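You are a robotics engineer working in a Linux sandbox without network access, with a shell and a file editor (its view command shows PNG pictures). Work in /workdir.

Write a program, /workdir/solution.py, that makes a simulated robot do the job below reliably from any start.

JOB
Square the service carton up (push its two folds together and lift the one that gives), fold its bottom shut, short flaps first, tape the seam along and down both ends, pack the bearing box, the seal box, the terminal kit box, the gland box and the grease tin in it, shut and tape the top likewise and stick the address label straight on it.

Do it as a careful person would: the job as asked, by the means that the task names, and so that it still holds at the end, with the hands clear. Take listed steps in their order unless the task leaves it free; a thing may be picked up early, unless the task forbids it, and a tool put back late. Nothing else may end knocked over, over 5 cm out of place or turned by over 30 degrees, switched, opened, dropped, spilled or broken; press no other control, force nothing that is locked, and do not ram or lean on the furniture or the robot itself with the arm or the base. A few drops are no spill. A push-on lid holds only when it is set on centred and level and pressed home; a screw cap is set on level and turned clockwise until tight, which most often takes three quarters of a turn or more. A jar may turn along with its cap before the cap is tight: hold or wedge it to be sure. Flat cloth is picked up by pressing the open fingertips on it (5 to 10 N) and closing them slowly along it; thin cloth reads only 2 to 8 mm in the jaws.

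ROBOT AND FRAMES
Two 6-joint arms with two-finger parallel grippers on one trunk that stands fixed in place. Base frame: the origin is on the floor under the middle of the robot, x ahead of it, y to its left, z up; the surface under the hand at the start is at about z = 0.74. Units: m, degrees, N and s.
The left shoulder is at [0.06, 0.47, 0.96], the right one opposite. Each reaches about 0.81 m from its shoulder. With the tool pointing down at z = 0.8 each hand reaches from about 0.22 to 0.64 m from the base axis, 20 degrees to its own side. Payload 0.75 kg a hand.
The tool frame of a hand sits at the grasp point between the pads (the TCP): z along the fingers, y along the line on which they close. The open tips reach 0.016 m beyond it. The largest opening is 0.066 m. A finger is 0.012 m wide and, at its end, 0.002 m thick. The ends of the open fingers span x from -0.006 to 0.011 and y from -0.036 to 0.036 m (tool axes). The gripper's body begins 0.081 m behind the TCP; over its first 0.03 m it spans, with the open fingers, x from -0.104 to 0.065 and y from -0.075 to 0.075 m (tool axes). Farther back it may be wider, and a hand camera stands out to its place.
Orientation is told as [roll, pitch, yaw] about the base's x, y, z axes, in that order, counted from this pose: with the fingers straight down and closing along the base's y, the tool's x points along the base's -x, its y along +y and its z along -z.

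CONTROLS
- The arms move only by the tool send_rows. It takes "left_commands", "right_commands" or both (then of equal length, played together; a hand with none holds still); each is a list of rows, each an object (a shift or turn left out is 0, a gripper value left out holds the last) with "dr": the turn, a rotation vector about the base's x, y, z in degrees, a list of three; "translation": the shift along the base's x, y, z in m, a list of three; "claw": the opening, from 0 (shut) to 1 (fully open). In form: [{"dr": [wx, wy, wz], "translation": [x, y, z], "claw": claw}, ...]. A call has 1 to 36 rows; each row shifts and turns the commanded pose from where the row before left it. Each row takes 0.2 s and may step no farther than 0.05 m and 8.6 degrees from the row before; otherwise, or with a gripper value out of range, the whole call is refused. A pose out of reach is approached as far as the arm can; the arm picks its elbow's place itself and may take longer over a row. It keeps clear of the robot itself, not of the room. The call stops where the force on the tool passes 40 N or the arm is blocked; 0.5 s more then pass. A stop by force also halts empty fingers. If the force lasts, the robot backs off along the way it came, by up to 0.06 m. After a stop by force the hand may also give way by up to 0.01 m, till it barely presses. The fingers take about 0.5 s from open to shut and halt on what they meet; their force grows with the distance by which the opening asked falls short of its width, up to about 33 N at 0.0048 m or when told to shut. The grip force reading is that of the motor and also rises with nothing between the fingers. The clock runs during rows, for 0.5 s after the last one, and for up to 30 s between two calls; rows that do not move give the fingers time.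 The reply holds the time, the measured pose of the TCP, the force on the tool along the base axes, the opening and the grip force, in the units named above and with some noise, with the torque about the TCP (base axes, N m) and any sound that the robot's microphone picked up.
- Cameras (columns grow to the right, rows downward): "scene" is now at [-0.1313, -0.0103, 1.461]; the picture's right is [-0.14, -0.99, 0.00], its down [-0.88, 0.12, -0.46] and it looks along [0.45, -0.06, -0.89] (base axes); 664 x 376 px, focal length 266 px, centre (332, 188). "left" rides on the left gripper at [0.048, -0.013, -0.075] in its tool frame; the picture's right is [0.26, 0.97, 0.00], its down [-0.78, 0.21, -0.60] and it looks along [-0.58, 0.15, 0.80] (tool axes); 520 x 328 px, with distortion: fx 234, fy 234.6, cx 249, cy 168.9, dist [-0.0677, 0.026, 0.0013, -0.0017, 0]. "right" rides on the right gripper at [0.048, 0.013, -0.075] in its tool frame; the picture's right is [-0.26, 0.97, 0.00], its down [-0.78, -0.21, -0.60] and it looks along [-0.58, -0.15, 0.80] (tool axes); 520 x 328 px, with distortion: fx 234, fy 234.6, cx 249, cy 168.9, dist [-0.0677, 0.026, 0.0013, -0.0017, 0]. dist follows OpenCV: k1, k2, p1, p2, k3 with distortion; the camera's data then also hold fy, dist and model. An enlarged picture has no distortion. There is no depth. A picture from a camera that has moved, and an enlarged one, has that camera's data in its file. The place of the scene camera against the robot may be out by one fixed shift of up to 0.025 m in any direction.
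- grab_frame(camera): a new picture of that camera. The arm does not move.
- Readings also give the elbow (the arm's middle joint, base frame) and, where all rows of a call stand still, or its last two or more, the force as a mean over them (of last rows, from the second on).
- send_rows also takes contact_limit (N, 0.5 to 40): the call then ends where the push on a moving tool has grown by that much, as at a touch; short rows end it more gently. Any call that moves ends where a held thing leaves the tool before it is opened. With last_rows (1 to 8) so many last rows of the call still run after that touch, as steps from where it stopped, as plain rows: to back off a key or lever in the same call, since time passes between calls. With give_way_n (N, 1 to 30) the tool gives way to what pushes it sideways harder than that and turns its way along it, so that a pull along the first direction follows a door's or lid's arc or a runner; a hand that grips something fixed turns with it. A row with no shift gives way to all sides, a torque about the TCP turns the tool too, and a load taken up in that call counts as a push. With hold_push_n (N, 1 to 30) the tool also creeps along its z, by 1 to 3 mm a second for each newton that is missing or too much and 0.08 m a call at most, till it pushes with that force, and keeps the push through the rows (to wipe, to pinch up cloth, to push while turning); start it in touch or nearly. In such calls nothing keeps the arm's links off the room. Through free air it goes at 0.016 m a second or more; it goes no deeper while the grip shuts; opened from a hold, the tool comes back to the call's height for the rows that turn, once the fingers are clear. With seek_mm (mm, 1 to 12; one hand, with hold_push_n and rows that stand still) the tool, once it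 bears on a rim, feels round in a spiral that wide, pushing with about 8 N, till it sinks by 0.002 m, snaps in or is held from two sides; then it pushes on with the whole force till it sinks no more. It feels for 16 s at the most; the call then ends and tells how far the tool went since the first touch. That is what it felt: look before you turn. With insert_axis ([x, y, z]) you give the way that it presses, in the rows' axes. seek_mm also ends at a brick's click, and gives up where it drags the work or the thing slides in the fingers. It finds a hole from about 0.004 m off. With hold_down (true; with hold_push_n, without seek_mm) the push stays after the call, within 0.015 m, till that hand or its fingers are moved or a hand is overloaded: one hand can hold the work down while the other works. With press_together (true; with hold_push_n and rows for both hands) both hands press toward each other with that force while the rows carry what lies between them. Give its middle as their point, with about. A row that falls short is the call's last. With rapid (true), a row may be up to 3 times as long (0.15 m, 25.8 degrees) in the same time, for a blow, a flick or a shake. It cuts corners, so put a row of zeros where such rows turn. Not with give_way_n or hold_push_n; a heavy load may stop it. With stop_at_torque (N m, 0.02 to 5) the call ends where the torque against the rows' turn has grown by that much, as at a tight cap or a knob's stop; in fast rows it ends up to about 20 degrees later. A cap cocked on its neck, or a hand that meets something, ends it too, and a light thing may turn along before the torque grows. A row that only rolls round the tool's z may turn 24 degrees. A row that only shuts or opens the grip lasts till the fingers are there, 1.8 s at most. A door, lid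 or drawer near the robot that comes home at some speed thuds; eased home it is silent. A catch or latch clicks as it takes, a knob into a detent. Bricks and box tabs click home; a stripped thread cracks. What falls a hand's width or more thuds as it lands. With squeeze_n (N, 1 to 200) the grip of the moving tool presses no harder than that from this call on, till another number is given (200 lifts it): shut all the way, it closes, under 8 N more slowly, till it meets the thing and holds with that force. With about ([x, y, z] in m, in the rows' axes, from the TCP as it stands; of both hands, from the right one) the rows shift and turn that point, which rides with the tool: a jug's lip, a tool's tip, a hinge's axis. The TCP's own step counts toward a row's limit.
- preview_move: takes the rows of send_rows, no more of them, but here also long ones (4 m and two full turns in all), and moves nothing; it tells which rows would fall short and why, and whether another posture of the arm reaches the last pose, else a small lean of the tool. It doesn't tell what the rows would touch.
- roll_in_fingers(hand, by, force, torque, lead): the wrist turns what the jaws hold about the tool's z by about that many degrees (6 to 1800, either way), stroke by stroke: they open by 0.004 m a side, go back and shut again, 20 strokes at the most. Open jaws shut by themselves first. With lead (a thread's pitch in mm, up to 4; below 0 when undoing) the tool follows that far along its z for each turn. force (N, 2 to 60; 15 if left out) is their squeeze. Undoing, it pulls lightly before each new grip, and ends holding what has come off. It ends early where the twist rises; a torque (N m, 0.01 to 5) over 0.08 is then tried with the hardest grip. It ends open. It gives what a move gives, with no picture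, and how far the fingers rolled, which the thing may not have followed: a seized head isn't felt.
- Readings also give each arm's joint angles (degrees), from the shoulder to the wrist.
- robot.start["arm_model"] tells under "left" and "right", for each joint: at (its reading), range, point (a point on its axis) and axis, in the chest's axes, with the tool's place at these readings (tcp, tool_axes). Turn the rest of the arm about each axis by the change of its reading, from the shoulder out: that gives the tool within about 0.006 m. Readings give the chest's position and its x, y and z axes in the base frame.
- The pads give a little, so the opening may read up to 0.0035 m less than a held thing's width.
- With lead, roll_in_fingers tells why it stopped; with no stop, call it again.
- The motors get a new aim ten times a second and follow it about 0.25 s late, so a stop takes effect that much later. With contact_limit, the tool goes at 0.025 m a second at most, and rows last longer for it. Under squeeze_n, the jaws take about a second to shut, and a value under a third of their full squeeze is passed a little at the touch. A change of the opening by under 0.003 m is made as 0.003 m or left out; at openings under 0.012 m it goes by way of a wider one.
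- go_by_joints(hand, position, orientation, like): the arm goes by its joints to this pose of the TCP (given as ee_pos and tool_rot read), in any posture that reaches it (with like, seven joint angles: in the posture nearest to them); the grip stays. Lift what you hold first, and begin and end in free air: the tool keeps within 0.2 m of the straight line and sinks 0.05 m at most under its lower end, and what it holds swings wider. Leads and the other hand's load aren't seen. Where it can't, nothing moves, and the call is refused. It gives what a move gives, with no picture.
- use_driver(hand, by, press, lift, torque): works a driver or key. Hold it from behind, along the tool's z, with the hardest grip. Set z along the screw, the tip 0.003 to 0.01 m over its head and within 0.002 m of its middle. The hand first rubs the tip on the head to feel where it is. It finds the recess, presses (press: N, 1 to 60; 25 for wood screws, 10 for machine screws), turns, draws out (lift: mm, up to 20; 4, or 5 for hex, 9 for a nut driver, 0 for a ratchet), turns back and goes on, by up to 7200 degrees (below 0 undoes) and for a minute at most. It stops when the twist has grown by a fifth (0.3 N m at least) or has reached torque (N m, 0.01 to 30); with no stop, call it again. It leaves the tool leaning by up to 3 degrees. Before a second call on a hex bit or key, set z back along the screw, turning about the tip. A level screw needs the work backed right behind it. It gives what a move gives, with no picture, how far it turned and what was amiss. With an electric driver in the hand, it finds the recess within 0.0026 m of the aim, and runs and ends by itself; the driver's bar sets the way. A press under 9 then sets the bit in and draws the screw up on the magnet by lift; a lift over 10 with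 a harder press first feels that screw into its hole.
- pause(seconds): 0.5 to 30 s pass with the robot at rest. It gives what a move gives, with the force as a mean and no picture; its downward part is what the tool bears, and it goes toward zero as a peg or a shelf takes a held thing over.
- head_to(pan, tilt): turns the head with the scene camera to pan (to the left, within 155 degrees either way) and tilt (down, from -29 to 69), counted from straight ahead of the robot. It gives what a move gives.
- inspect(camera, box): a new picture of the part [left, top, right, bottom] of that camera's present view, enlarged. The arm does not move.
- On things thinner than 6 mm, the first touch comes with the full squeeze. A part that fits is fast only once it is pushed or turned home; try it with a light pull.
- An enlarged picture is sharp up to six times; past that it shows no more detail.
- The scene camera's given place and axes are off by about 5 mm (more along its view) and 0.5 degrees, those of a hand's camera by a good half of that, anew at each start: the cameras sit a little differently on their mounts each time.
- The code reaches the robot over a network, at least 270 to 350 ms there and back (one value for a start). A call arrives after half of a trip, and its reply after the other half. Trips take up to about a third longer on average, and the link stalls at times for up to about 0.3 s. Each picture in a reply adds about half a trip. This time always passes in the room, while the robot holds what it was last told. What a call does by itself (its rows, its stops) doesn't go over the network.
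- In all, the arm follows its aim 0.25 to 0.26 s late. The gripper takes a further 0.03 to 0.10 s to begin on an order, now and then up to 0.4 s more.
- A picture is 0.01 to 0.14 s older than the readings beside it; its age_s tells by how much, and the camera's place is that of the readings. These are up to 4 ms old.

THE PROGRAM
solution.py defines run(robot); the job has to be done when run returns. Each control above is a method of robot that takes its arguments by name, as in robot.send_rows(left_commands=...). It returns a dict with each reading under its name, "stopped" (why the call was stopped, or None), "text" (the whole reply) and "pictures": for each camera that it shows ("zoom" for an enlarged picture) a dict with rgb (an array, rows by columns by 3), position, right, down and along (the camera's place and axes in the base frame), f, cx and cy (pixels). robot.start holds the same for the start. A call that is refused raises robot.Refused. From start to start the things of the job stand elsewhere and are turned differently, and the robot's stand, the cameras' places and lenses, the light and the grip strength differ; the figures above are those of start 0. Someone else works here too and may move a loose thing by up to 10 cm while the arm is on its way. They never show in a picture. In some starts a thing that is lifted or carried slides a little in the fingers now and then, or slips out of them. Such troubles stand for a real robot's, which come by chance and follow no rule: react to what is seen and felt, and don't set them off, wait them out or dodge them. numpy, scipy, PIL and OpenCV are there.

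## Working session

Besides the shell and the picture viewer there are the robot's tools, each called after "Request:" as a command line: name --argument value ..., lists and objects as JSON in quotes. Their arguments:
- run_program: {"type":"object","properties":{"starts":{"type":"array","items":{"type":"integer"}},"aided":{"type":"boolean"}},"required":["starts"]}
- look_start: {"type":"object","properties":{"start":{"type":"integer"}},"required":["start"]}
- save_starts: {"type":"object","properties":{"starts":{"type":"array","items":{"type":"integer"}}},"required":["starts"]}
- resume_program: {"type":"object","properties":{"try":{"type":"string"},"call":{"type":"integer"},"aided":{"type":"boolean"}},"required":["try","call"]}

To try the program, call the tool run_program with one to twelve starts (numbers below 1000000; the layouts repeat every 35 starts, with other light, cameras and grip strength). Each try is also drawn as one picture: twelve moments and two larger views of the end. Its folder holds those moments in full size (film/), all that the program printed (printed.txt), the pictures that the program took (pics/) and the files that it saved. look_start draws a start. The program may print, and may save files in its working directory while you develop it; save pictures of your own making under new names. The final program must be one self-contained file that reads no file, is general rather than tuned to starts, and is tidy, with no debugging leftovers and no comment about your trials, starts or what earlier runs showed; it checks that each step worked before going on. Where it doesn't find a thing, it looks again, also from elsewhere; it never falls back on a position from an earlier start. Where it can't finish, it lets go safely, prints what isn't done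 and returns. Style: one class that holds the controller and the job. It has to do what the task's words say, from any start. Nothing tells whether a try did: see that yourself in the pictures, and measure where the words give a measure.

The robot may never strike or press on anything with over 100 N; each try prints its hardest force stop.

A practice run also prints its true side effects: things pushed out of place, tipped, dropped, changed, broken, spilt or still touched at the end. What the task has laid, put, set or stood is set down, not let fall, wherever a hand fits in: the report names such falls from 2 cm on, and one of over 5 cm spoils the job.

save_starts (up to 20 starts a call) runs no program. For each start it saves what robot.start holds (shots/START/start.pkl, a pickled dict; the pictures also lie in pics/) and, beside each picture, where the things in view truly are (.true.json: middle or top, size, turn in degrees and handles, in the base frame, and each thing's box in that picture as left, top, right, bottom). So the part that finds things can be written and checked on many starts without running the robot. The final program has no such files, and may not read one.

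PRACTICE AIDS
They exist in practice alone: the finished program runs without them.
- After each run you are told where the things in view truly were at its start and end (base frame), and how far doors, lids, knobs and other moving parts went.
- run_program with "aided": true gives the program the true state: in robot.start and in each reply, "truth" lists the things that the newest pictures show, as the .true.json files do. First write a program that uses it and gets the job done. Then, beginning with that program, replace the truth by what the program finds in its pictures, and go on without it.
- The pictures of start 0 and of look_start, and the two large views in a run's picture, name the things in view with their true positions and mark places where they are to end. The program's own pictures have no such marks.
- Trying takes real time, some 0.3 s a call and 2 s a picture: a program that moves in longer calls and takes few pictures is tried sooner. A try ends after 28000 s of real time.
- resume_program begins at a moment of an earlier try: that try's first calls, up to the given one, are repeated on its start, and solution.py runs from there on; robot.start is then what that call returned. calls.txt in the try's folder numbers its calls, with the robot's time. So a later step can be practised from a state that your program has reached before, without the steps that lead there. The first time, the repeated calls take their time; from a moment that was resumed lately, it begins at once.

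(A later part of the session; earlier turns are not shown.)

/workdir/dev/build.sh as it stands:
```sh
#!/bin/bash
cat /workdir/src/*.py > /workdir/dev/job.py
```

```bash
cd /workdir; cat src/50_pack.py; cat dev/wrap.py; cat dev/go.py
```

```text
    # ---- Turning over and packing ----

    def lay_on_end(self):
        """Pinches the carton between one fingertip of each hand, turns it straight and rolls it onto its far end."""
        def pinching(place, height, roll, gap=0., push=13.):
            turn = rz(place[2])
            return [at(spot(place, height) + turn @ Y * SIDE[hand] * (.089 + gap),
                       turn @ spin(Y * roll) @ aim(-90 * SIDE[hand], 52, -90 * SIDE[hand]),
                       turn @ Y * -SIDE[hand] * push * (gap == 0), vec(0, -SIDE[hand] * OPENING / 2, .016)) for hand in HANDS]

        def both(*stages, **options):
            self.move(*map(list, zip(*(pinching(*stage) for stage in stages))), **options)

        def carry(end, first, last):
            start, middle = self.carton, .1235      # standing or lying, the height of its centre of mass
            top = middle + .01 + (last - first) * .0006
            self.travel(*pinching(start, .23, first, .03), claw=1)
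            both((start, middle, first, .02), speed=.1)
            self.settle(*HANDS)
            both((start, middle, first, 0, 0), (start, middle, first), rows=4, speed=.04)
            both((start, top, first), (end, top, first), speed=.06, turning=20)
            self.note('lifted')  #dev
            both(*((end, top, roll) for roll in np.linspace(first, last, 10)), turning=20)
            both((end, middle + .012, last), speed=.06)
            both((end, middle - .003, last), speed=.02)
            self.note('down')  #dev
            both((end, middle, last, 0, 0), (end, middle + .005, last, .02), (end, .23, last * .5, .03), rows=3, speed=.1)
            self.carton = end

        def cost(y):
            poses = [pose for x, roll in zip(xs, (-48, 42)) for pose in pinching(vec(x, y, 0), .12, roll, .02)]
            return self.crowding(swept(poses, OPENING), .015) + abs(y - SITE[1]) / 5

        self.find_standing(90, 90, 3)
        xs = self.site[0], max(.41, self.edge + .13)
        y = min(np.arange(-.08, .011, .01), key=cost)
        carry(vec(xs[0], y, 0), 0, 0)
        carry(vec(xs[1], y, 0), -48, 42)
        self.carton = self.carton + (-.028, 0, -90)
        self.find_carton(lambda _: lying_carton(ON_ITS_END), [], [])

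    def stand_on_bottom(self):
        self.tip_up(ON_ITS_END, vec(max(self.site[0] - .01, self.edge + .09), self.site[1], -90), 68, .025, 30)
        self.carton, self.rim = self.carton * (1, 1, 0), RIM_ON_BOTTOM
        self.find_standing(0, -10, 8)

    def by_flap(self, hand, angle=0., radius=.059, press=0.):
        """The waypoint from which a hand grips the long top flap on its side."""
        rotation = spin(X * SIDE[hand] * angle) @ aim(0, 20 * (hand == LEFT))
        return shifted(self.on_flap(Y * SIDE[hand], angle, rotation, radius, 0, aside=X * -.02 * SIDE[hand]), force=-Z * press)

    def take_long_flaps(self):
        angles = {LEFT: self.flaps[3], RIGHT: self.flaps[2]}
        self.travel(*(shifted(self.by_flap(hand, angles[hand], .12), Z * abs(angles[hand]) * .001) for hand in HANDS), claw=.6)
        self.move(*(self.by_flap(hand, angles[hand], .12) for hand in HANDS))
        self.settle(*HANDS)
        self.move(*(self.by_flap(hand, angles[hand]) for hand in HANDS), speed=.06)
        self.settle(*HANDS)
        self.grip(0, *HANDS)
        self.note('gripped', self.opening(LEFT), self.opening(RIGHT))  #dev
        self.move(*([self.by_flap(hand, angles[hand] * share) for share in (2 / 3, 1 / 3, 0)] for hand in HANDS), turning=20)

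    def slide_to(self, place):
        start = self.carton
        stages = []
        for share in np.linspace(0, 1, 9)[1:]:
            self.carton = start + (place - start) * share
            stages.append([self.by_flap(hand) for hand in HANDS])
        self.move(*map(list, zip(*stages)), speed=.04, turning=15)
        self.note('slid')  #dev

    def bend_front_flap(self, angles, seconds):
        self.move(self.by_flap(LEFT, press=4), [self.by_flap(RIGHT, angle) for angle in angles], turning=20)
        self.call('pause', seconds=seconds)
        self.note('bent')  #dev

    def leave_long_flaps(self, front=0, hands=HANDS):
        angles = {LEFT: 0, RIGHT: front}
        self.move(**{hand: self.by_flap(hand, angles[hand]) for hand in hands}, turning=20)
        self.grip(.6, *hands)
        self.move(**{hand: self.by_flap(hand, angles[hand], .12) for hand in hands}, speed=.1)
        self.shift(**{hand: Z * abs(angles[hand]) * .001 for hand in hands})

    def open_front_flap(self):
        """Slides the carton to where the left hand reaches all of it, and bends the front flap out of that hand's way.

        The right hand keeps its hold on that flap, to steady the carton.
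        """
        for hand in HANDS:
            self.survey(hand, [])
        outline, x = block(np.linspace(-.124, .124, 9), np.linspace(-.13, .089, 8), [0]), max(.35, self.edge + .075)
        place = self.free_places(vec(x, -.01, 25), outline, .025, self.obstacles.values(),
                                 x + np.arange(0, .03, .01), np.arange(-.06, .07, .01))[0]
        self.log('packing site', place)  #dev
        self.take_long_flaps()
        self.slide_to(place)
        self.bend_front_flap(np.arange(0, -76, -15), 10)
        self.bend_front_flap([AJAR], 1)
        self.leave_long_flaps(hands=[LEFT])
        self.settle(RIGHT)

    def above(self, hand, waypoint):
        """Over a waypoint, high enough to clear the carton, and as much nearer to the shoulder as that takes."""
        raised = shifted(waypoint, Z * (.97 - lowest(waypoint)))
        inward = unit((shoulder(hand) - raised[0]) * (1, 1, 0))
        return next(pose for pose in (shifted(raised, inward * step / 100) for step in range(40)) if stretch(hand, pose) < .55)

    def in_the_way(self, item):
        return [obstacle for name, obstacle in self.obstacles.items() if name != item.name] + [self.bulk()]

    def grasp_pose(self, item, place, grasp, back=0.):
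        heading = rz(place[2] + grasp.turn)
        return at(spot(place, item.size[2] - .013 - abs(grasp.roll) * .0002) + heading @ X * grasp.slide,
                  heading @ rz(grasp.skew) @ spin(X * grasp.roll) @ aim(0, grasp.lean), offset=TIP + Z * back)

    def best_grasp(self, hand, item, place, leans, askew=False):
        """The reachable grasp with most room for the hand, and that room."""
        obstacles, points = self.in_the_way(item), hand_points(item.size[0] + .01)
        turns = range(90, 450, 15 if item is TIN else 90 if item is BEARINGS else 180)
        options = [(-1, 0, None)]
        for grasp in map(Grasp._make, product(turns, leans, *[(-20, 0, 20) if askew else [0]] * 2, (-.012, 0, .012) if askew else [0])):
            poses = [self.grasp_pose(item, place, grasp, back) for back in (0, .045)]
            way = poses + [self.above(hand, poses[1])]
            if all(self.reachable(hand, pose) for pose in way) and np.ptp([self.joints(hand, pose) for pose in way], 0).max() < 80:
                cloud = np.concatenate([pose[0] + points @ pose[1].T for pose in poses])
                room = min(clearance(cloud, obstacles), cloud[:, 2].min() - BENCH, .01)
                strain = (abs(grasp.lean - leans[0]) / 2 + abs(grasp.skew) + 2 * abs(grasp.roll) + abs(grasp.slide) * 1000
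                          + abs(self.joints(hand, poses[0])[5]) / 30)
                options.append((room - strain / 10000, room, grasp))
        return max(options)[1:]

    def pick_up(self, hand, item, grasp):
        place, width = self.places[item.name], item.size[0]
        hover = self.grasp_pose(item, place, grasp, .045)
        self.travel(**{hand: self.above(hand, hover)}, claw=1)
        self.move(**{hand: hover}, rest=3)
        place, match = self.locate_print(self.look(hand), item, place)
        self.log('over', item.name, grasp, place, match, self.thing(item.name))  #dev
        if match < .7:
            raise Trouble(f'the {item.name} is not where it was')
        self.working_point[hand] = TIP
        self.move(**{hand: self.grasp_pose(item, place, grasp, .024)}, speed=.06,
                  claw=1 if grasp.skew or grasp.roll else min(1, (width + .012) / OPENING))
        self.settle(hand)
        self.move(**{hand: self.grasp_pose(item, place, grasp)}, speed=.04)
        self.settle(hand, rounds=1)
        self.grip(0, hand)
        self.note('gripped', self.opening(hand), at=spot(place), radius=.1)  #dev
        if abs(self.opening(hand) - width + .001) > .005:
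            raise Trouble(f'the {item.name} is not in the fingers')
        point, rotation = self.grasp_pose(item, place, grasp._replace(skew=0))[:2]
        self.in_hand = (spot(place, item.size[2]) - point) @ rotation, rotation.T @ rz(place[2])
        self.load[hand] = 1, ZERO
        self.shift(**{hand: Z * .05}, speed=.06)
        self.move(**{hand: self.above(hand, self.goal[hand])})

    def measure_held(self, hand, item):
        """Sees how the item sits in the fingers."""
        view, (point, rotation), (origin, axes) = self.look(hand), self.pose(hand), self.in_hand

        def held(values):
            return values[:3] + spin(values[3:]) @ origin, spin(values[3:]) @ axes

        values, match = fit_print(view, item, lambda values: (point + rotation @ held(values)[0], rotation @ held(values)[1]),
                                  vec(.004, .002, .003, 4, 6, 3))
        self.log('held', values, match, self.opening(hand), self.thing(item.name))  #dev
        if match > .7:
            self.in_hand = held(values)
        elif self.opening(hand) < item.size[0] - .01:
            raise Trouble(f'the {item.name} has slipped out of the fingers')

    def set_down(self, hand, item, route):
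        """Lowers the item along the route until it is borne, and lets go of it."""
        self.move(**{hand: route}, speed=.08)
        self.settle(hand)
        self.shift(**{hand: -Z * .012}, speed=.04)
        self.settle(hand, rounds=1, along=(X, Y))
        self.load[hand] = 0, ZERO
        self.feel(hand, step=.003, lag=.003)
        self.grip(min(1, (item.size[0] + .01) / OPENING), hand)
        self.note('set', at=self.goal[hand][0], radius=.12)  #dev

    def put_aside(self, hand, item):
        """Moves an item to a place where it is out of the way and easy to take."""
        room, grasp = self.best_grasp(hand, item, self.places[item.name], (20, 10, 0, 30, 40, 50), True)
        if grasp is None:
            raise Trouble(f'the {item.name} is out of reach')
        reserved = [(self.site, vec(2, 2, 1) * SWEEP, SWEEP)]
        if self.lies_flat():
            reserved.append((moved(self.carton, .085, self.push_line), vec(.52, .02, .1)))
        if GUN.name in self.obstacles:
            reserved.append((moved(self.obstacles[GUN.name][0], -.045, -.09), vec(.2, .2, .1)))
        wanted = vec(.42, .28, 0) if hand == LEFT else vec(self.edge + .07, -.33, 0)
        places = self.free_places(wanted, drum(0, 0, np.hypot(*item.size[:2]) / 2, [0]), .04, self.in_the_way(item) + reserved,
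                                  np.arange(self.edge + .055, .53, .02), np.arange(.12, .6, .02) * SIDE[hand])
        for place, turn in product(places[:120], (-90, -120, -60, -150)):
            place[2] = bearing(spot(place) - shoulder(hand)) + turn
            room_there, release = self.best_grasp(hand, item, place, [grasp.lean])
            if release and room_there > min(room, .01) - .005 and self.best_grasp(hand, item, place, (15, 20, 25))[0] > .005:
                break
        else:
            raise Trouble(f'there is no place for the {item.name}')
        self.log('aside', item.name, self.places[item.name], place, grasp, release)  #dev
        self.pick_up(hand, item, grasp)
        rotation = self.grasp_pose(item, place, release._replace(roll=grasp.roll / 2))[1]
        over = at(spot(place, item.size[2] + .025), rotation, offset=self.in_hand[0])
        self.travel(**{hand: self.above(hand, over)})
        self.set_down(hand, item, [over])
        self.move(**{hand: [shifted(self.goal[hand], Z * .04), self.above(hand, over)]})

    def fetch(self, hand, item, lean):
        """Picks an item up with the fingers leaning as they have to in the carton."""
        for _ in range(6):
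            self.survey(hand, [item])
            room, grasp = self.best_grasp(hand, item, self.places[item.name], lean + vec(0, -5, 5, -10, 10))
            self.log('room', room, grasp)  #dev
            try:
                if room < .003:
                    self.put_aside(hand, item)
                    continue
                self.find_standing(0, (AJAR, 0), 8, [LEFT] if hand == LEFT else HANDS)
                return self.pick_up(hand, item, grasp)
            except Trouble as trouble:
                self.log('TROUBLE in fetch', trouble)  #dev
                self.withdraw(hand)
        raise Trouble(f'the {item.name} cannot be picked up')

    def pack(self, hand, item, u, w, heading, lean):
        """Puts an item on the carton's floor, with the fingers set so that the hand fits in, and gives the way out."""
        def over(height, more_lean=0.):
            return self.on_carton(vec(u, w, FLOOR + item.size[2] + height), aim(heading, lean + more_lean), offset=self.in_hand[0])

        self.fetch(hand, item, lean)
        top = self.above(hand, over(.1, 8))
        self.travel(**{hand: top}, rest=3)
        self.measure_held(hand, item)
        self.set_down(hand, item, [over(.15, 5), over(.1), over(.022)])
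        self.packed.append(item.name)
        del self.obstacles[item.name]
        return [over(.1), over(.15, 5), top]

    def pack_bearings(self):
        """They go to the back, to leave room in front, and the hand can only push them there."""
        def tips(w, height, lean):
            return self.on_carton(vec(.042, w, height), aim(-90, lean))

        self.pack(LEFT, BEARINGS, .042, -.022, -90, 16)
        self.shift(left=Z * .028, speed=.06)
        self.move(tips(-.066, .058, 25), claw=0, speed=.06)
        self.settle(LEFT)
        self.move([tips(-.066, .027, 25), tips(-.03, .027, 16), tips(-.002, .027, 7)], speed=.03)
        self.note('pushed', self.thing(BEARINGS.name), radius=.12)  #dev
        self.move([tips(-.035, .04, 17), tips(-.04, .15, 22), self.above(LEFT, tips(-.04, .15, 28))], speed=.08)

    def pack_seals(self):
        """They are low enough for the short flap to pass over them, so the back of a finger pushes them to the end."""
        def tips(u, height, push=0.):
            return self.on_carton(vec(u, -.042, height), aim(-90, 20), -X * push)

        way_out = self.pack(LEFT, SEALS, -.028, -.036, -90, 21)
        self.shift(left=Z * .026, speed=.06)
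        self.move(tips(.036, .046), claw=1, speed=.06)
        self.settle(LEFT)
        self.move([tips(.036, .02), tips(-.03, .022, 1), tips(-.037, .022, 2)], speed=.03)
        self.note('pushed', self.thing(SEALS.name), radius=.12)  #dev
        self.move([tips(-.02, .04)] + way_out, speed=.08)

    def pack_terminals(self):
        self.move(self.pack(LEFT, TERMINALS, -.02, -.04, -90, 21), speed=.08)

    def pack_glands(self):
        self.move(self.pack(LEFT, GLANDS, .042, -.044, -90, 22), speed=.08)

    def pack_tin(self):
        self.leave_long_flaps(AJAR, [RIGHT])
        self.move(right=self.pack(RIGHT, TIN, -.021, .04, 110, 36), speed=.08)


import sys; sys.path.insert(0,'/workdir/dev')
import harness, pickle, os, time, traceback
np.set_printoptions(precision=3,suppress=True,linewidth=250)
def fmt(a):
    if isinstance(a,dict): return ' '.join(f'{k}:{fmt(v)}' for k,v in a.items())
    if isinstance(a,(np.ndarray,list,tuple)): return '['+' '.join(fmt(x) for x in np.ravel(a))+']'
    if isinstance(a,(float,np.floating)): return f'{a*1e3:.0f}m' if 0<abs(a)<1.3 and a!=1 else f'{a:.1f}'.replace('.0','')
    return str(a)
class Dev(Packer):
    out=None; tries=2; truth={}; pictures=True; folder='.'
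    def log(s,*a):
        if Dev.out and s.robot.n>=s.robot._quiet: print(f'[{s.robot.n}]',*map(fmt,a),file=Dev.out,flush=True)
    def call(s,control,**kw):
        r=Packer.call(s,control,**kw)
        for t in r.get('truth') or []: Dev.truth[t['name'].replace('service carton','c').strip()]=t
        if r.get('heard'): s.log('heard',r['heard'])
        if r['stopped'] or 'out of reach' in r['text']: s.log('STOP',r['stopped'],[l for l in r['text'].split('\n') if 'reach' in l or 'clear' in l][:2])
        return r
    def state(s):
        o=[]; T=Dev.truth
        if 'c' in T:
            c=T['c']; up=c['tilt']>45 and 'c inside' in T
            o.append(fmt(vec(*(T['c inside']['top'] if up else c['centre']),(T['c inside'] if up else c)['yaw'],c['tilt'])))
        return ' '.join(o+sorted(''.join(w[0] for w in n.split()[1:3])+f"={t['now']:.0f}" for n,t in T.items() if n.startswith('c ') and 'now' in t and n not in('c back wall','c left wall') and abs(t['now'])>1))
    def note(s,*a,picture=True,at=None,radius=.22):
        if picture and Dev.pictures: s.zoom(spot(s.carton,.1) if at is None else at,radius)
        s.log(*a,'| lag',*[' '.join('%.0f'%x for x in s.lag(h)*1e3)+';' for h in HANDS],*(['|',s.state()] if picture else []))
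    def seen(s,name,match,place):
        t=s.thing(name)
        if match and (match<.83 or t is None or np.linalg.norm(place[:2]-t[:2])>.008): s.log('  seen',name,match,place,t)
    def thing(s,name):
        t=Dev.truth.get(name) or Dev.truth.get('red '+name); return t and vec(*t['centre'],t['yaw'],t['tilt'])
    def drawn(s,name,views,shape,*a):
        s.log(name,*a,'|',s.state() if name=='carton' else s.thing(name))
        if not Dev.out or s.robot.n<s.robot._quiet: return
        ims=[]
        for v in views:
            im=np.nan_to_num(v['rgb'])[:,:,::-1].astype('u1').copy(); px=project(v,np.concatenate(shape))
            for rim in silhouette(px,shape,im.shape[:2])[1]: cv2.polylines(im,[(px[rim]*16).astype('i4')],True,(255,0,255),1,cv2.LINE_AA,4)
            ims.append(cv2.resize(im,(int(im.shape[1]*328/im.shape[0]),328)))
        cv2.imwrite(f"{Dev.folder}/fit_{s.robot.n:04d}_{name.split()[0]}.png",np.hstack(ims))
def drive(robot,replay=None,first=0,upto=0,last=99,quiet=None):
    "first: step to begin with, from the checkpoint of the try 'replay'; calls up to 'upto' are replayed"
    R=harness.Rec(robot,replay,upto); R._quiet=upto if quiet is None else quiet; s=Dev(R)
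    if replay:
        d=harness.rundir(replay); ck=pickle.load(open(d+'/check.pkl','rb')); n,state,Dev.truth=pickle.loads(ck[first]); s.__dict__.update(state); R.n=n
        ck={k:v for k,v in ck.items() if k<=first}
        for e in R._log[1:n+1]: R._w(e)
    else: ck={}
    drive.R=R; drive.s=s; acts=[(g,a) for g,(name,*actions) in enumerate(s.steps()) for a in actions]+[(99,None)]
    s.bend={h:int(s.bend[h]) for h in HANDS}; i=first; tries={}
    while True:
        g,act=acts[i]
        if i not in ck or i==first: ck[i]=pickle.dumps((R.n,{k:v for k,v in s.__dict__.items() if k!='robot'},Dev.truth))
        if robot: pickle.dump(ck,open('check.pkl','wb'))
        if i>last or not act: break
        s.log('STEP',i,act.__name__,'t',s.reading['t'])
        try:
            if tries.get(g) and acts[i-1][0]!=g: s.recover()
            act(); i+=1
        except Trouble as e:
            s.log('TROUBLE',e,[f.lineno for f in traceback.extract_tb(e.__traceback__)][1:5]); print('TROUBLE',i,act.__name__,e)
            if robot: s.snap('scene')
            tries[g]=tries.get(g,0)+1; i=[a[0] for a in acts].index(g)
            if tries[g]>=Dev.tries: return
    s.log('END t',s.reading['t']); print('END',i)
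def rollernote(s,*a,picture=True):
    "roller in carton axes: by the program, by the truth"
    turn=rz(s.carton[2]); p,R=s.pose(RIGHT); o,A=s.gun_in_hand; G=R@A; mine=(p+R@(o+A@ROLLER)-spot(s.carton,s.rim))@turn
    keep=s.reading['right_moment']
    if picture: s.zoom(p+R@(o+A@vec(-.08,.02,.029)),.14)
    s.reading['right_moment']=keep
    t=Dev.truth.get('red tape gun'); g=turn.T@G; out=['mine',mine,'p%.0f'%np.degrees(np.arctan2(-g[2,0],g[0,0]))]
    if picture and t:
        C=vec(t['centre']); d=vec(t['handles'][0])-C; c=Dev.truth.get('c inside') or {'top':s.carton,'yaw':s.carton[2]}; e=d@turn; pitch=np.degrees(np.arctan2(e[2],-e[0]))+10.3
        gy=np.cross(G[:,2],-unit(d)); gy=unit(gy*.984-unit(d)*.178); r=(C-1.51*d-.0767*gy-vec(*c['top'][:2],BENCH+s.rim))@rz(s.carton[2]+wrap(c['yaw']-s.carton[2],180))
        out+=['true',r,'p%.0f'%pitch,vec(*c['top'][:2],c['yaw'])]
    s.log(*a,*out,'lag',s.lag(RIGHT)@turn,'F%.0f'%np.linalg.norm(s.reading['right_ft_force']),'op%.1f'%(s.opening(RIGHT)*1e3))
Dev.roller=rollernote
"""go.py [try first_step [max_call]] [-l last_step] [-x extra.py]: writes solution.py; with a try, finds the call to resume from."""
import sys,os,subprocess
sys.path.insert(0,'/workdir/dev'); import harness
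a=sys.argv[1:]; opt=lambda k,d:(a.pop(a.index(k)+1),a.remove(k))[0] if k in a else d
last=int(opt('-l',99)); extra=opt('-x',None); show=opt('-s',None)
subprocess.run('/workdir/dev/build.sh'); src=open('/workdir/dev/job.py').read()+open('/workdir/dev/wrap.py').read()+(open(extra).read() if extra else '')
rep=None; first=upto=0
if a:
    rep=os.path.basename(harness.rundir(a[0])); first=int(a[1]); g={'__name__':'x'}; exec(compile(src,'solution','exec'),g)
    if show: g['Dev'].out=sys.stdout; g['Dev'].folder='/workdir/dev/fits'; os.makedirs('/workdir/dev/fits',exist_ok=True)
    try: g['drive'](None,rep,first,int(a[2]) if len(a)>2 else 10**9,last,quiet=int(show or 0)); upto=g['drive'].R.n
    except harness.Mismatch as m: upto=m.args[0]; print(m.args)
    except AttributeError as e:
        if 'NoneType' not in str(e): raise
        upto=int(a[2])
    print('resume',rep,upto)
else: compile(src,'solution','exec')
if not show: open('/workdir/solution.py','w').write(src+f"\n\ndef run(robot):\n    Dev.out=open('dbg.txt','w'); drive(robot,{rep!r},{first},{upto},{last})\n")
```

```bash
cd /workdir; ls runs | tail -12; ls runs/095_start0 runs/095_start0/film; cat dev/x1.py; cat dev/dry.py
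```

```text
094_start3
094_start4
094_start5
094_start7
095_start0
095_start2
095_start3
095_start5
095_start7
096_start3
097_start7
098_start7
runs/095_start0:
calls.txt
check.pkl
dbg.txt
film
film.png
fit_0051_tape.png
fit_0063_carton.png
fit_0069_tape.png
fit_0072_carton.png
fit_0136_carton.png
fit_0142_tape.png
fit_0163_carton.png
fit_0198_carton.png
fit_0210_carton.png
fit_0239_carton.png
fit_0250_carton.png
fit_0254_tape.png
fit_0256_tape.png
fit_0267_tape.png
fit_0270_tape.png
fit_0298_tape.png
fit_0317_tape.png
fit_0332_tape.png
fit_0380_carton.png
fit_0408_carton.png
fit_0429_carton.png
fit_0435_tape.png
fit_0462_carton.png
fit_0501_carton.png
fit_0513_carton.png
fit_0548_carton.png
fit_0575_carton.png
fit_0611_tape.png
fit_0615_carton.png
fit_0647_carton.png
fit_0670_carton.png
fit_0706_carton.png
fit_0726_carton.png
fit_0764_carton.png
fit_0777_carton.png
fit_0781_tape.png
fit_0783_tape.png
fit_0793_tape.png
fit_0796_tape.png
fit_0826_tape.png
fit_0845_tape.png
fit_0862_tape.png
fit_0910_carton.png
fit_0956_carton.png
log.pkl
pics
printed.txt
solution.py

runs/095_start0/film:
00_0s.png
01_53s.png
02_111s.png
03_200s.png
04_302s.png
05_486s.png
06_693s.png
07_826s.png
08_1019s.png
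09_1300s.png
10_1555s.png
11_1818s.png

_old=Packer.tape_seam
def _ts(s):
    global GUN_GRIP
    def stand(h,p=64): return s.with_gun(vec(.43,-.38,BENCH+ROLLER_RADIUS+h),gun_rotation(s.site[2],p))
    def see(t):
        s.zoom(vec(.42,-.38,.85),.17); s.log(t,s.thing('tape gun'),s.opening(RIGHT),s.lag(RIGHT),s.reading['right_moment'])
    s.move(right=stand(.01)); s.settle(RIGHT)
    s.move(right=stand(0),speed=.03); s.load[RIGHT]=0,ZERO; s.move(right=stand(-.002),rows=3); see('stands')
    s.grip(.46,RIGHT)
    s.shift(right=s.goal[RIGHT][1]@X*-.022,speed=.04); see('back')
    s.shift(right=s.goal[RIGHT][1]@Z*.022,speed=.04); see('advanced')
    s.grip(0,RIGHT); see('shut')
    s.load[RIGHT]=3.9,vec(.1,-.018,-.022); s.shift(right=Z*.07,rest=3); see('lifted')
    GUN_GRIP=GUN_GRIP+(-.022,0,-.022); s.gun_in_hand=-aim(180)@GUN_GRIP,aim(180)
    s.measure_gun((.004,.001,.006,2,6,2)); s.measure_gun(); s.log('in hand',s.gun_in_hand[0]+aim(180)@GUN_GRIP,rotvec(s.gun_in_hand[1]@aim(180)))
    _old(s); raise SystemExit
Dev.tape_seam=_ts
"""dry.py [-s n_synthetic] [-c] [starts]: kinematic dry run of all steps; reach, joint margins and (with -c) clearances."""
import sys,glob,json,subprocess,pickle,traceback; sys.path.insert(0,'/workdir/dev'); subprocess.run('/workdir/dev/build.sh')
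from job import *
import job,synth
np.set_printoptions(precision=3,suppress=True,linewidth=250)
job.fit_print=lambda *a:(np.zeros(6),1)
GUNPTS=np.concatenate(GUN.outline+[drum(0,0,.012,(.003,.055))]); HP={k:hand_points(k*.066/5) for k in range(6)}
def poster(pts,place):
    l=(pts-spot(place))@rz(place[2]); b=np.abs(l[:,:2])-(.21,.0965); return np.maximum(np.linalg.norm(np.maximum(b,0),axis=1)+np.minimum(b.max(1),0),(l[:,2]-.135-1.43*l[:,1])/1.745).min()
class Dry(Packer):
    def __init__(s,L,n=0):
        class R: start={h+k:v for h in HANDS for k,v in(('_ee_pos',[.3,.3*SIDE[h],1.05]),('_tool_rot',[0,0,0]))}
        Packer.__init__(s,R); s.L=dict(L); s.n=n; s.stat={}; s.near={}; s.step=''; s.jaws=dict.fromkeys(HANDS,1); s.said=[]; s.item=None; s.check=True
    def log(s,*a,**k):
        if a[0]=='aside': s.said.append(f'{s.step}: aside {a[1]} {a[2][:2]}->{a[3][:2]}')
        if a[0]=='drag': s.said.append(f'drag {a[1]} by {a[2]-a[1]}')
        if a[0]=='plan': s.plan='line %.3f slide %.2f '%a[1:3]+' '.join(f'{k[:7]}:{v*1e3:.0f}' for k,v in a[3].items())
        if a[0]=='label grasp' and a[1]<.003 or a[0].startswith('TROUBLE'): s.said.append(str(a))
    def note(s,*a,**k): pass
    drawn=roller=seen=measure_gun=measure_held=settle=thing=look=snap=zoom_box=note
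    def roller_push(s,w): return 2
    def find(s,thing): return s.L[thing.name]
    def reach_over(s,hand,thing,wp): p=s.L[thing.name]; s.travel(**{hand:wp(p)}); return p
    def call(s,*a,**k): return {}
    def pose(s,h): return s.goal[h][:2]
    def opening(s,h): return s.item.size[0] if s.item else .004
    def lead(s,h,w,way):
        q=s.joints(h,w); m=np.minimum(q-JOINT_LOW,JOINT_HIGH-q); m[4]=min(m[4],abs(q[4])); r=s.stat.setdefault((s.step,h),[0,999,0]); r[0]=max(r[0],stretch(h,w))
        if np.isnan(q).any() or m.min()<0: raise Trouble(f'{h} out of reach {w[0]} {stretch(h,w):.3f} {q.round()}')
        if m.min()<r[1]: r[1:3]=m.min(),(m.argmin()+1)*np.sign(q[m.argmin()]-60)
        return w[:2]
    def side_views(s,hand): s.park(hand); yield None
    def search_print(s,v,item,*a): return s.L[item.name],1
    def search(s,*a): return s.L['nominal']+(.05,.48,0),1
    def locate(s,shape,guess,*a,**k): return guess,1
    def locate_print(s,v,it,p): s.item=it; return p,1
    def feel(s,*hands,**k):
        if s.step=='square_up': s.shift(-Z*.01,-Z*.01)
    def set_down(s,hand,item,route):
        Packer.set_down(s,hand,item,route); p,R=s.goal[hand][:2]; o,A=s.in_hand; s.L[item.name]=vec(*(p+R@o)[:2],bearing((R@A)[:,0]))
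    def send(s,ticks,claws,options):
        for h in ticks[-1]:
            if claws.get(h) is not None: s.jaws[h]=claws[h]
            if s.check:
                ws=[t[h][0] for t in ticks[::2]+ticks[-1:]]; P=HP[round(s.jaws[h]*5)]; gun=h==RIGHT and s.load[h][0]>1.5
                if gun: P=np.r_[P,s.gun_in_hand[0]+GUNPTS@s.gun_in_hand[1].T]
                pts=np.concatenate([w[0]+P@w[1].T for w in ws]); pts=pts[pts[:,2]<1.02]
                if len(pts):
                    c={k:clearance(pts,[o]) for k,o in synth.obstacles(s.L).items() if k not in s.packed+['poster'] and not(s.item and k==s.item.name and ('pack' in s.step or 'room' in s.step)) and not(k[:3]=='gun' and ('gun' in s.step or s.step[:4]=='tape')) and not(k=='feeder' and 'take_label' in s.step)}
                    c['poster']=poster(pts,s.L['poster'])
                    for k,v in c.items(): s.near[s.step,h,k]=min(s.near.get((s.step,h,k),9),v)
            s.goal[h],s.last_way[h],s.command[h]=ticks[-1][h]
    def find_carton(s,shape,guess,doubt,hands=HANDS): s.park(*hands); s.shape=shape(vec(guess)); return vec(guess)
    def calibrate(s):
        s.carton,s.edge=s.L['c'],max(.222,s.L['nominal'][0]-.195)
        for h in HANDS: s.goal[h]=s.lookout(h)
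    def lag(s,h): return rz(s.carton[2])@X*-.007 if s.step.startswith('square') else ZERO
def one(a):
    n,L,check,first=a; s=Dry(L,n); s.check=check; s.plan=''
    for i,act in enumerate(x for _,*acts in s.steps() for x in acts):
        s.step=act.__name__+'T'*(i>20 and act.__name__ in('fold_long_flaps','hold_flaps','take_gun','tape_seam','put_gun_back'))
        if first and i>first: break
        try: act()
        except Trouble as e: s.said.append(f'FAIL {s.step} {e} {[f.lineno for f in traceback.extract_tb(e.__traceback__)][1:3]}'); break
    return n,s.stat,s.near,s.said,f'site {s.site[:2]} '+s.plan
if __name__=='__main__':
    from multiprocessing import Pool
    a=sys.argv[1:]; opt=lambda k,d:(a.pop(a.index(k)+1),a.remove(k))[0] if k in a else d
    ns=int(opt('-s',0)); last=int(opt('-l',0)); check='-c' in a; quiet='-q' in a; only=[int(x) for x in a if x.isdigit()]
    Ls={100+i:synth.synthetic(i) for i in range(ns)} if ns else synth.real(); worst={}; near={}
    for n,stat,nr,said,plan in Pool(4).map(one,[(n,L,check,last) for n,L in Ls.items() if not only or n in only]):
        if not quiet or any('FAIL' in x or 'TROUBLE' in x for x in said): print(n,'' if quiet else plan,'|',' ; '.join(said)[:330])
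        for k,r in stat.items(): w=worst.setdefault(k,[(0,),(999,)]); w[0]=max(w[0],(round(r[0],3),n)); w[1]=min(w[1],(round(r[1]),int(r[2]),n))
        for k,v in nr.items():
            if v<.003: near.setdefault(k,[]).append((round(v*1e3),n))
    for k,w in worst.items():
        if w[0][0]>.555 or w[1][0]<7 or k[0][:4]=='tape': print(f'{k[0]:24}{k[1]:6}','stretch %.3f (%d)'%w[0],'margin %d q%d (%d)'%w[1])
    for k,v in near.items(): print('NEAR',*k,len(v),sorted(v)[:5])
```

View /workdir/runs/095_start0/film/11_1818s.png

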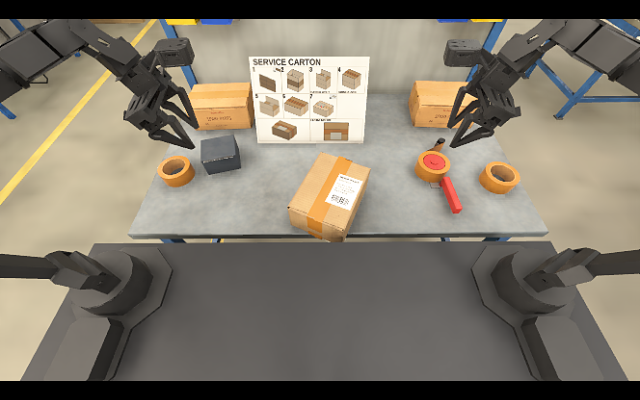

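```bash
cd /workdir; python -c "
import cv2,numpy as np
a=[cv2.imread('runs/095_start0/fit_%s_tape.png'%n) for n in ('0254','0256','0270','0332')]
a=[cv2.resize(x,(520,328)) for x in a]
cv2.imwrite('dev/v.png',np.vstack([np.hstack(a[:2]),np.hstack(a[2:])]))"; cat dev/tapes.py
```

```text
"tapes.py run...: top and end walls after each taping, rectified"
import sys; sys.path.insert(0,'/workdir/dev')
import harness,pickle,glob,os
from job import *
def viewat(s,L,i):
    class R:
        Refused=KeyError
        def inspect(_,**k): return harness.unpack(L[i][2])
        grab_frame=inspect
    s.robot=R(); return s.corrected(s.snap(L[i][1]['camera'],L[i][1].get('box')))
def patch(s,v,us,ws,hs):
    p=placed([block(us,ws,np.array(hs)+s.rim)],s.carton)[0].reshape(-1,len(ws),3) if len(hs)==1 else placed([block(us,ws,np.array(hs)+s.rim)],s.carton)[0].reshape(len(ws),len(hs),3).transpose(1,0,2)
    im=np.nan_to_num(sample(v['rgb'],project(v,p))); return np.clip(im*min(2,170/max(np.median(im[...,0]),1)),0,255)
W=np.arange(.05,-.0499,-.001); cols=[]
for d in [d for a in sys.argv[1:] for d in sorted(glob.glob(f'runs/{a}*'),key=lambda d:int(d.split('start')[1]))]:
    L=harness.load(os.path.basename(d)); ck=pickle.load(open(d+'/check.pkl','rb'))
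    for k in (11,27):
        if k not in ck: continue
        n,state,_=pickle.loads(ck[k])
        class R0: start=state['reading']
        s=Packer(R0); s.__dict__.update(state); i=max(j for j in range(n+1) if L[j][0]=='inspect'); v=viewat(s,L,i)
        im=np.vstack([patch(s,v,np.arange(.13,-.125,-.002),W,[0]),np.zeros((2,len(W),3)),patch(s,v,[-.124],W,np.arange(0,-.08,-.001))]).astype('u1')[:,:,::-1].copy()
        cv2.putText(im,d.split('start')[1]+'bt'[k>11],(2,12),0,.45,(255,0,0),1); cols+=[im,im[:,:4]*0]
cv2.imwrite('dev/v.png',cv2.resize(np.hstack(cols),None,fx=1.5,fy=1.5))
```

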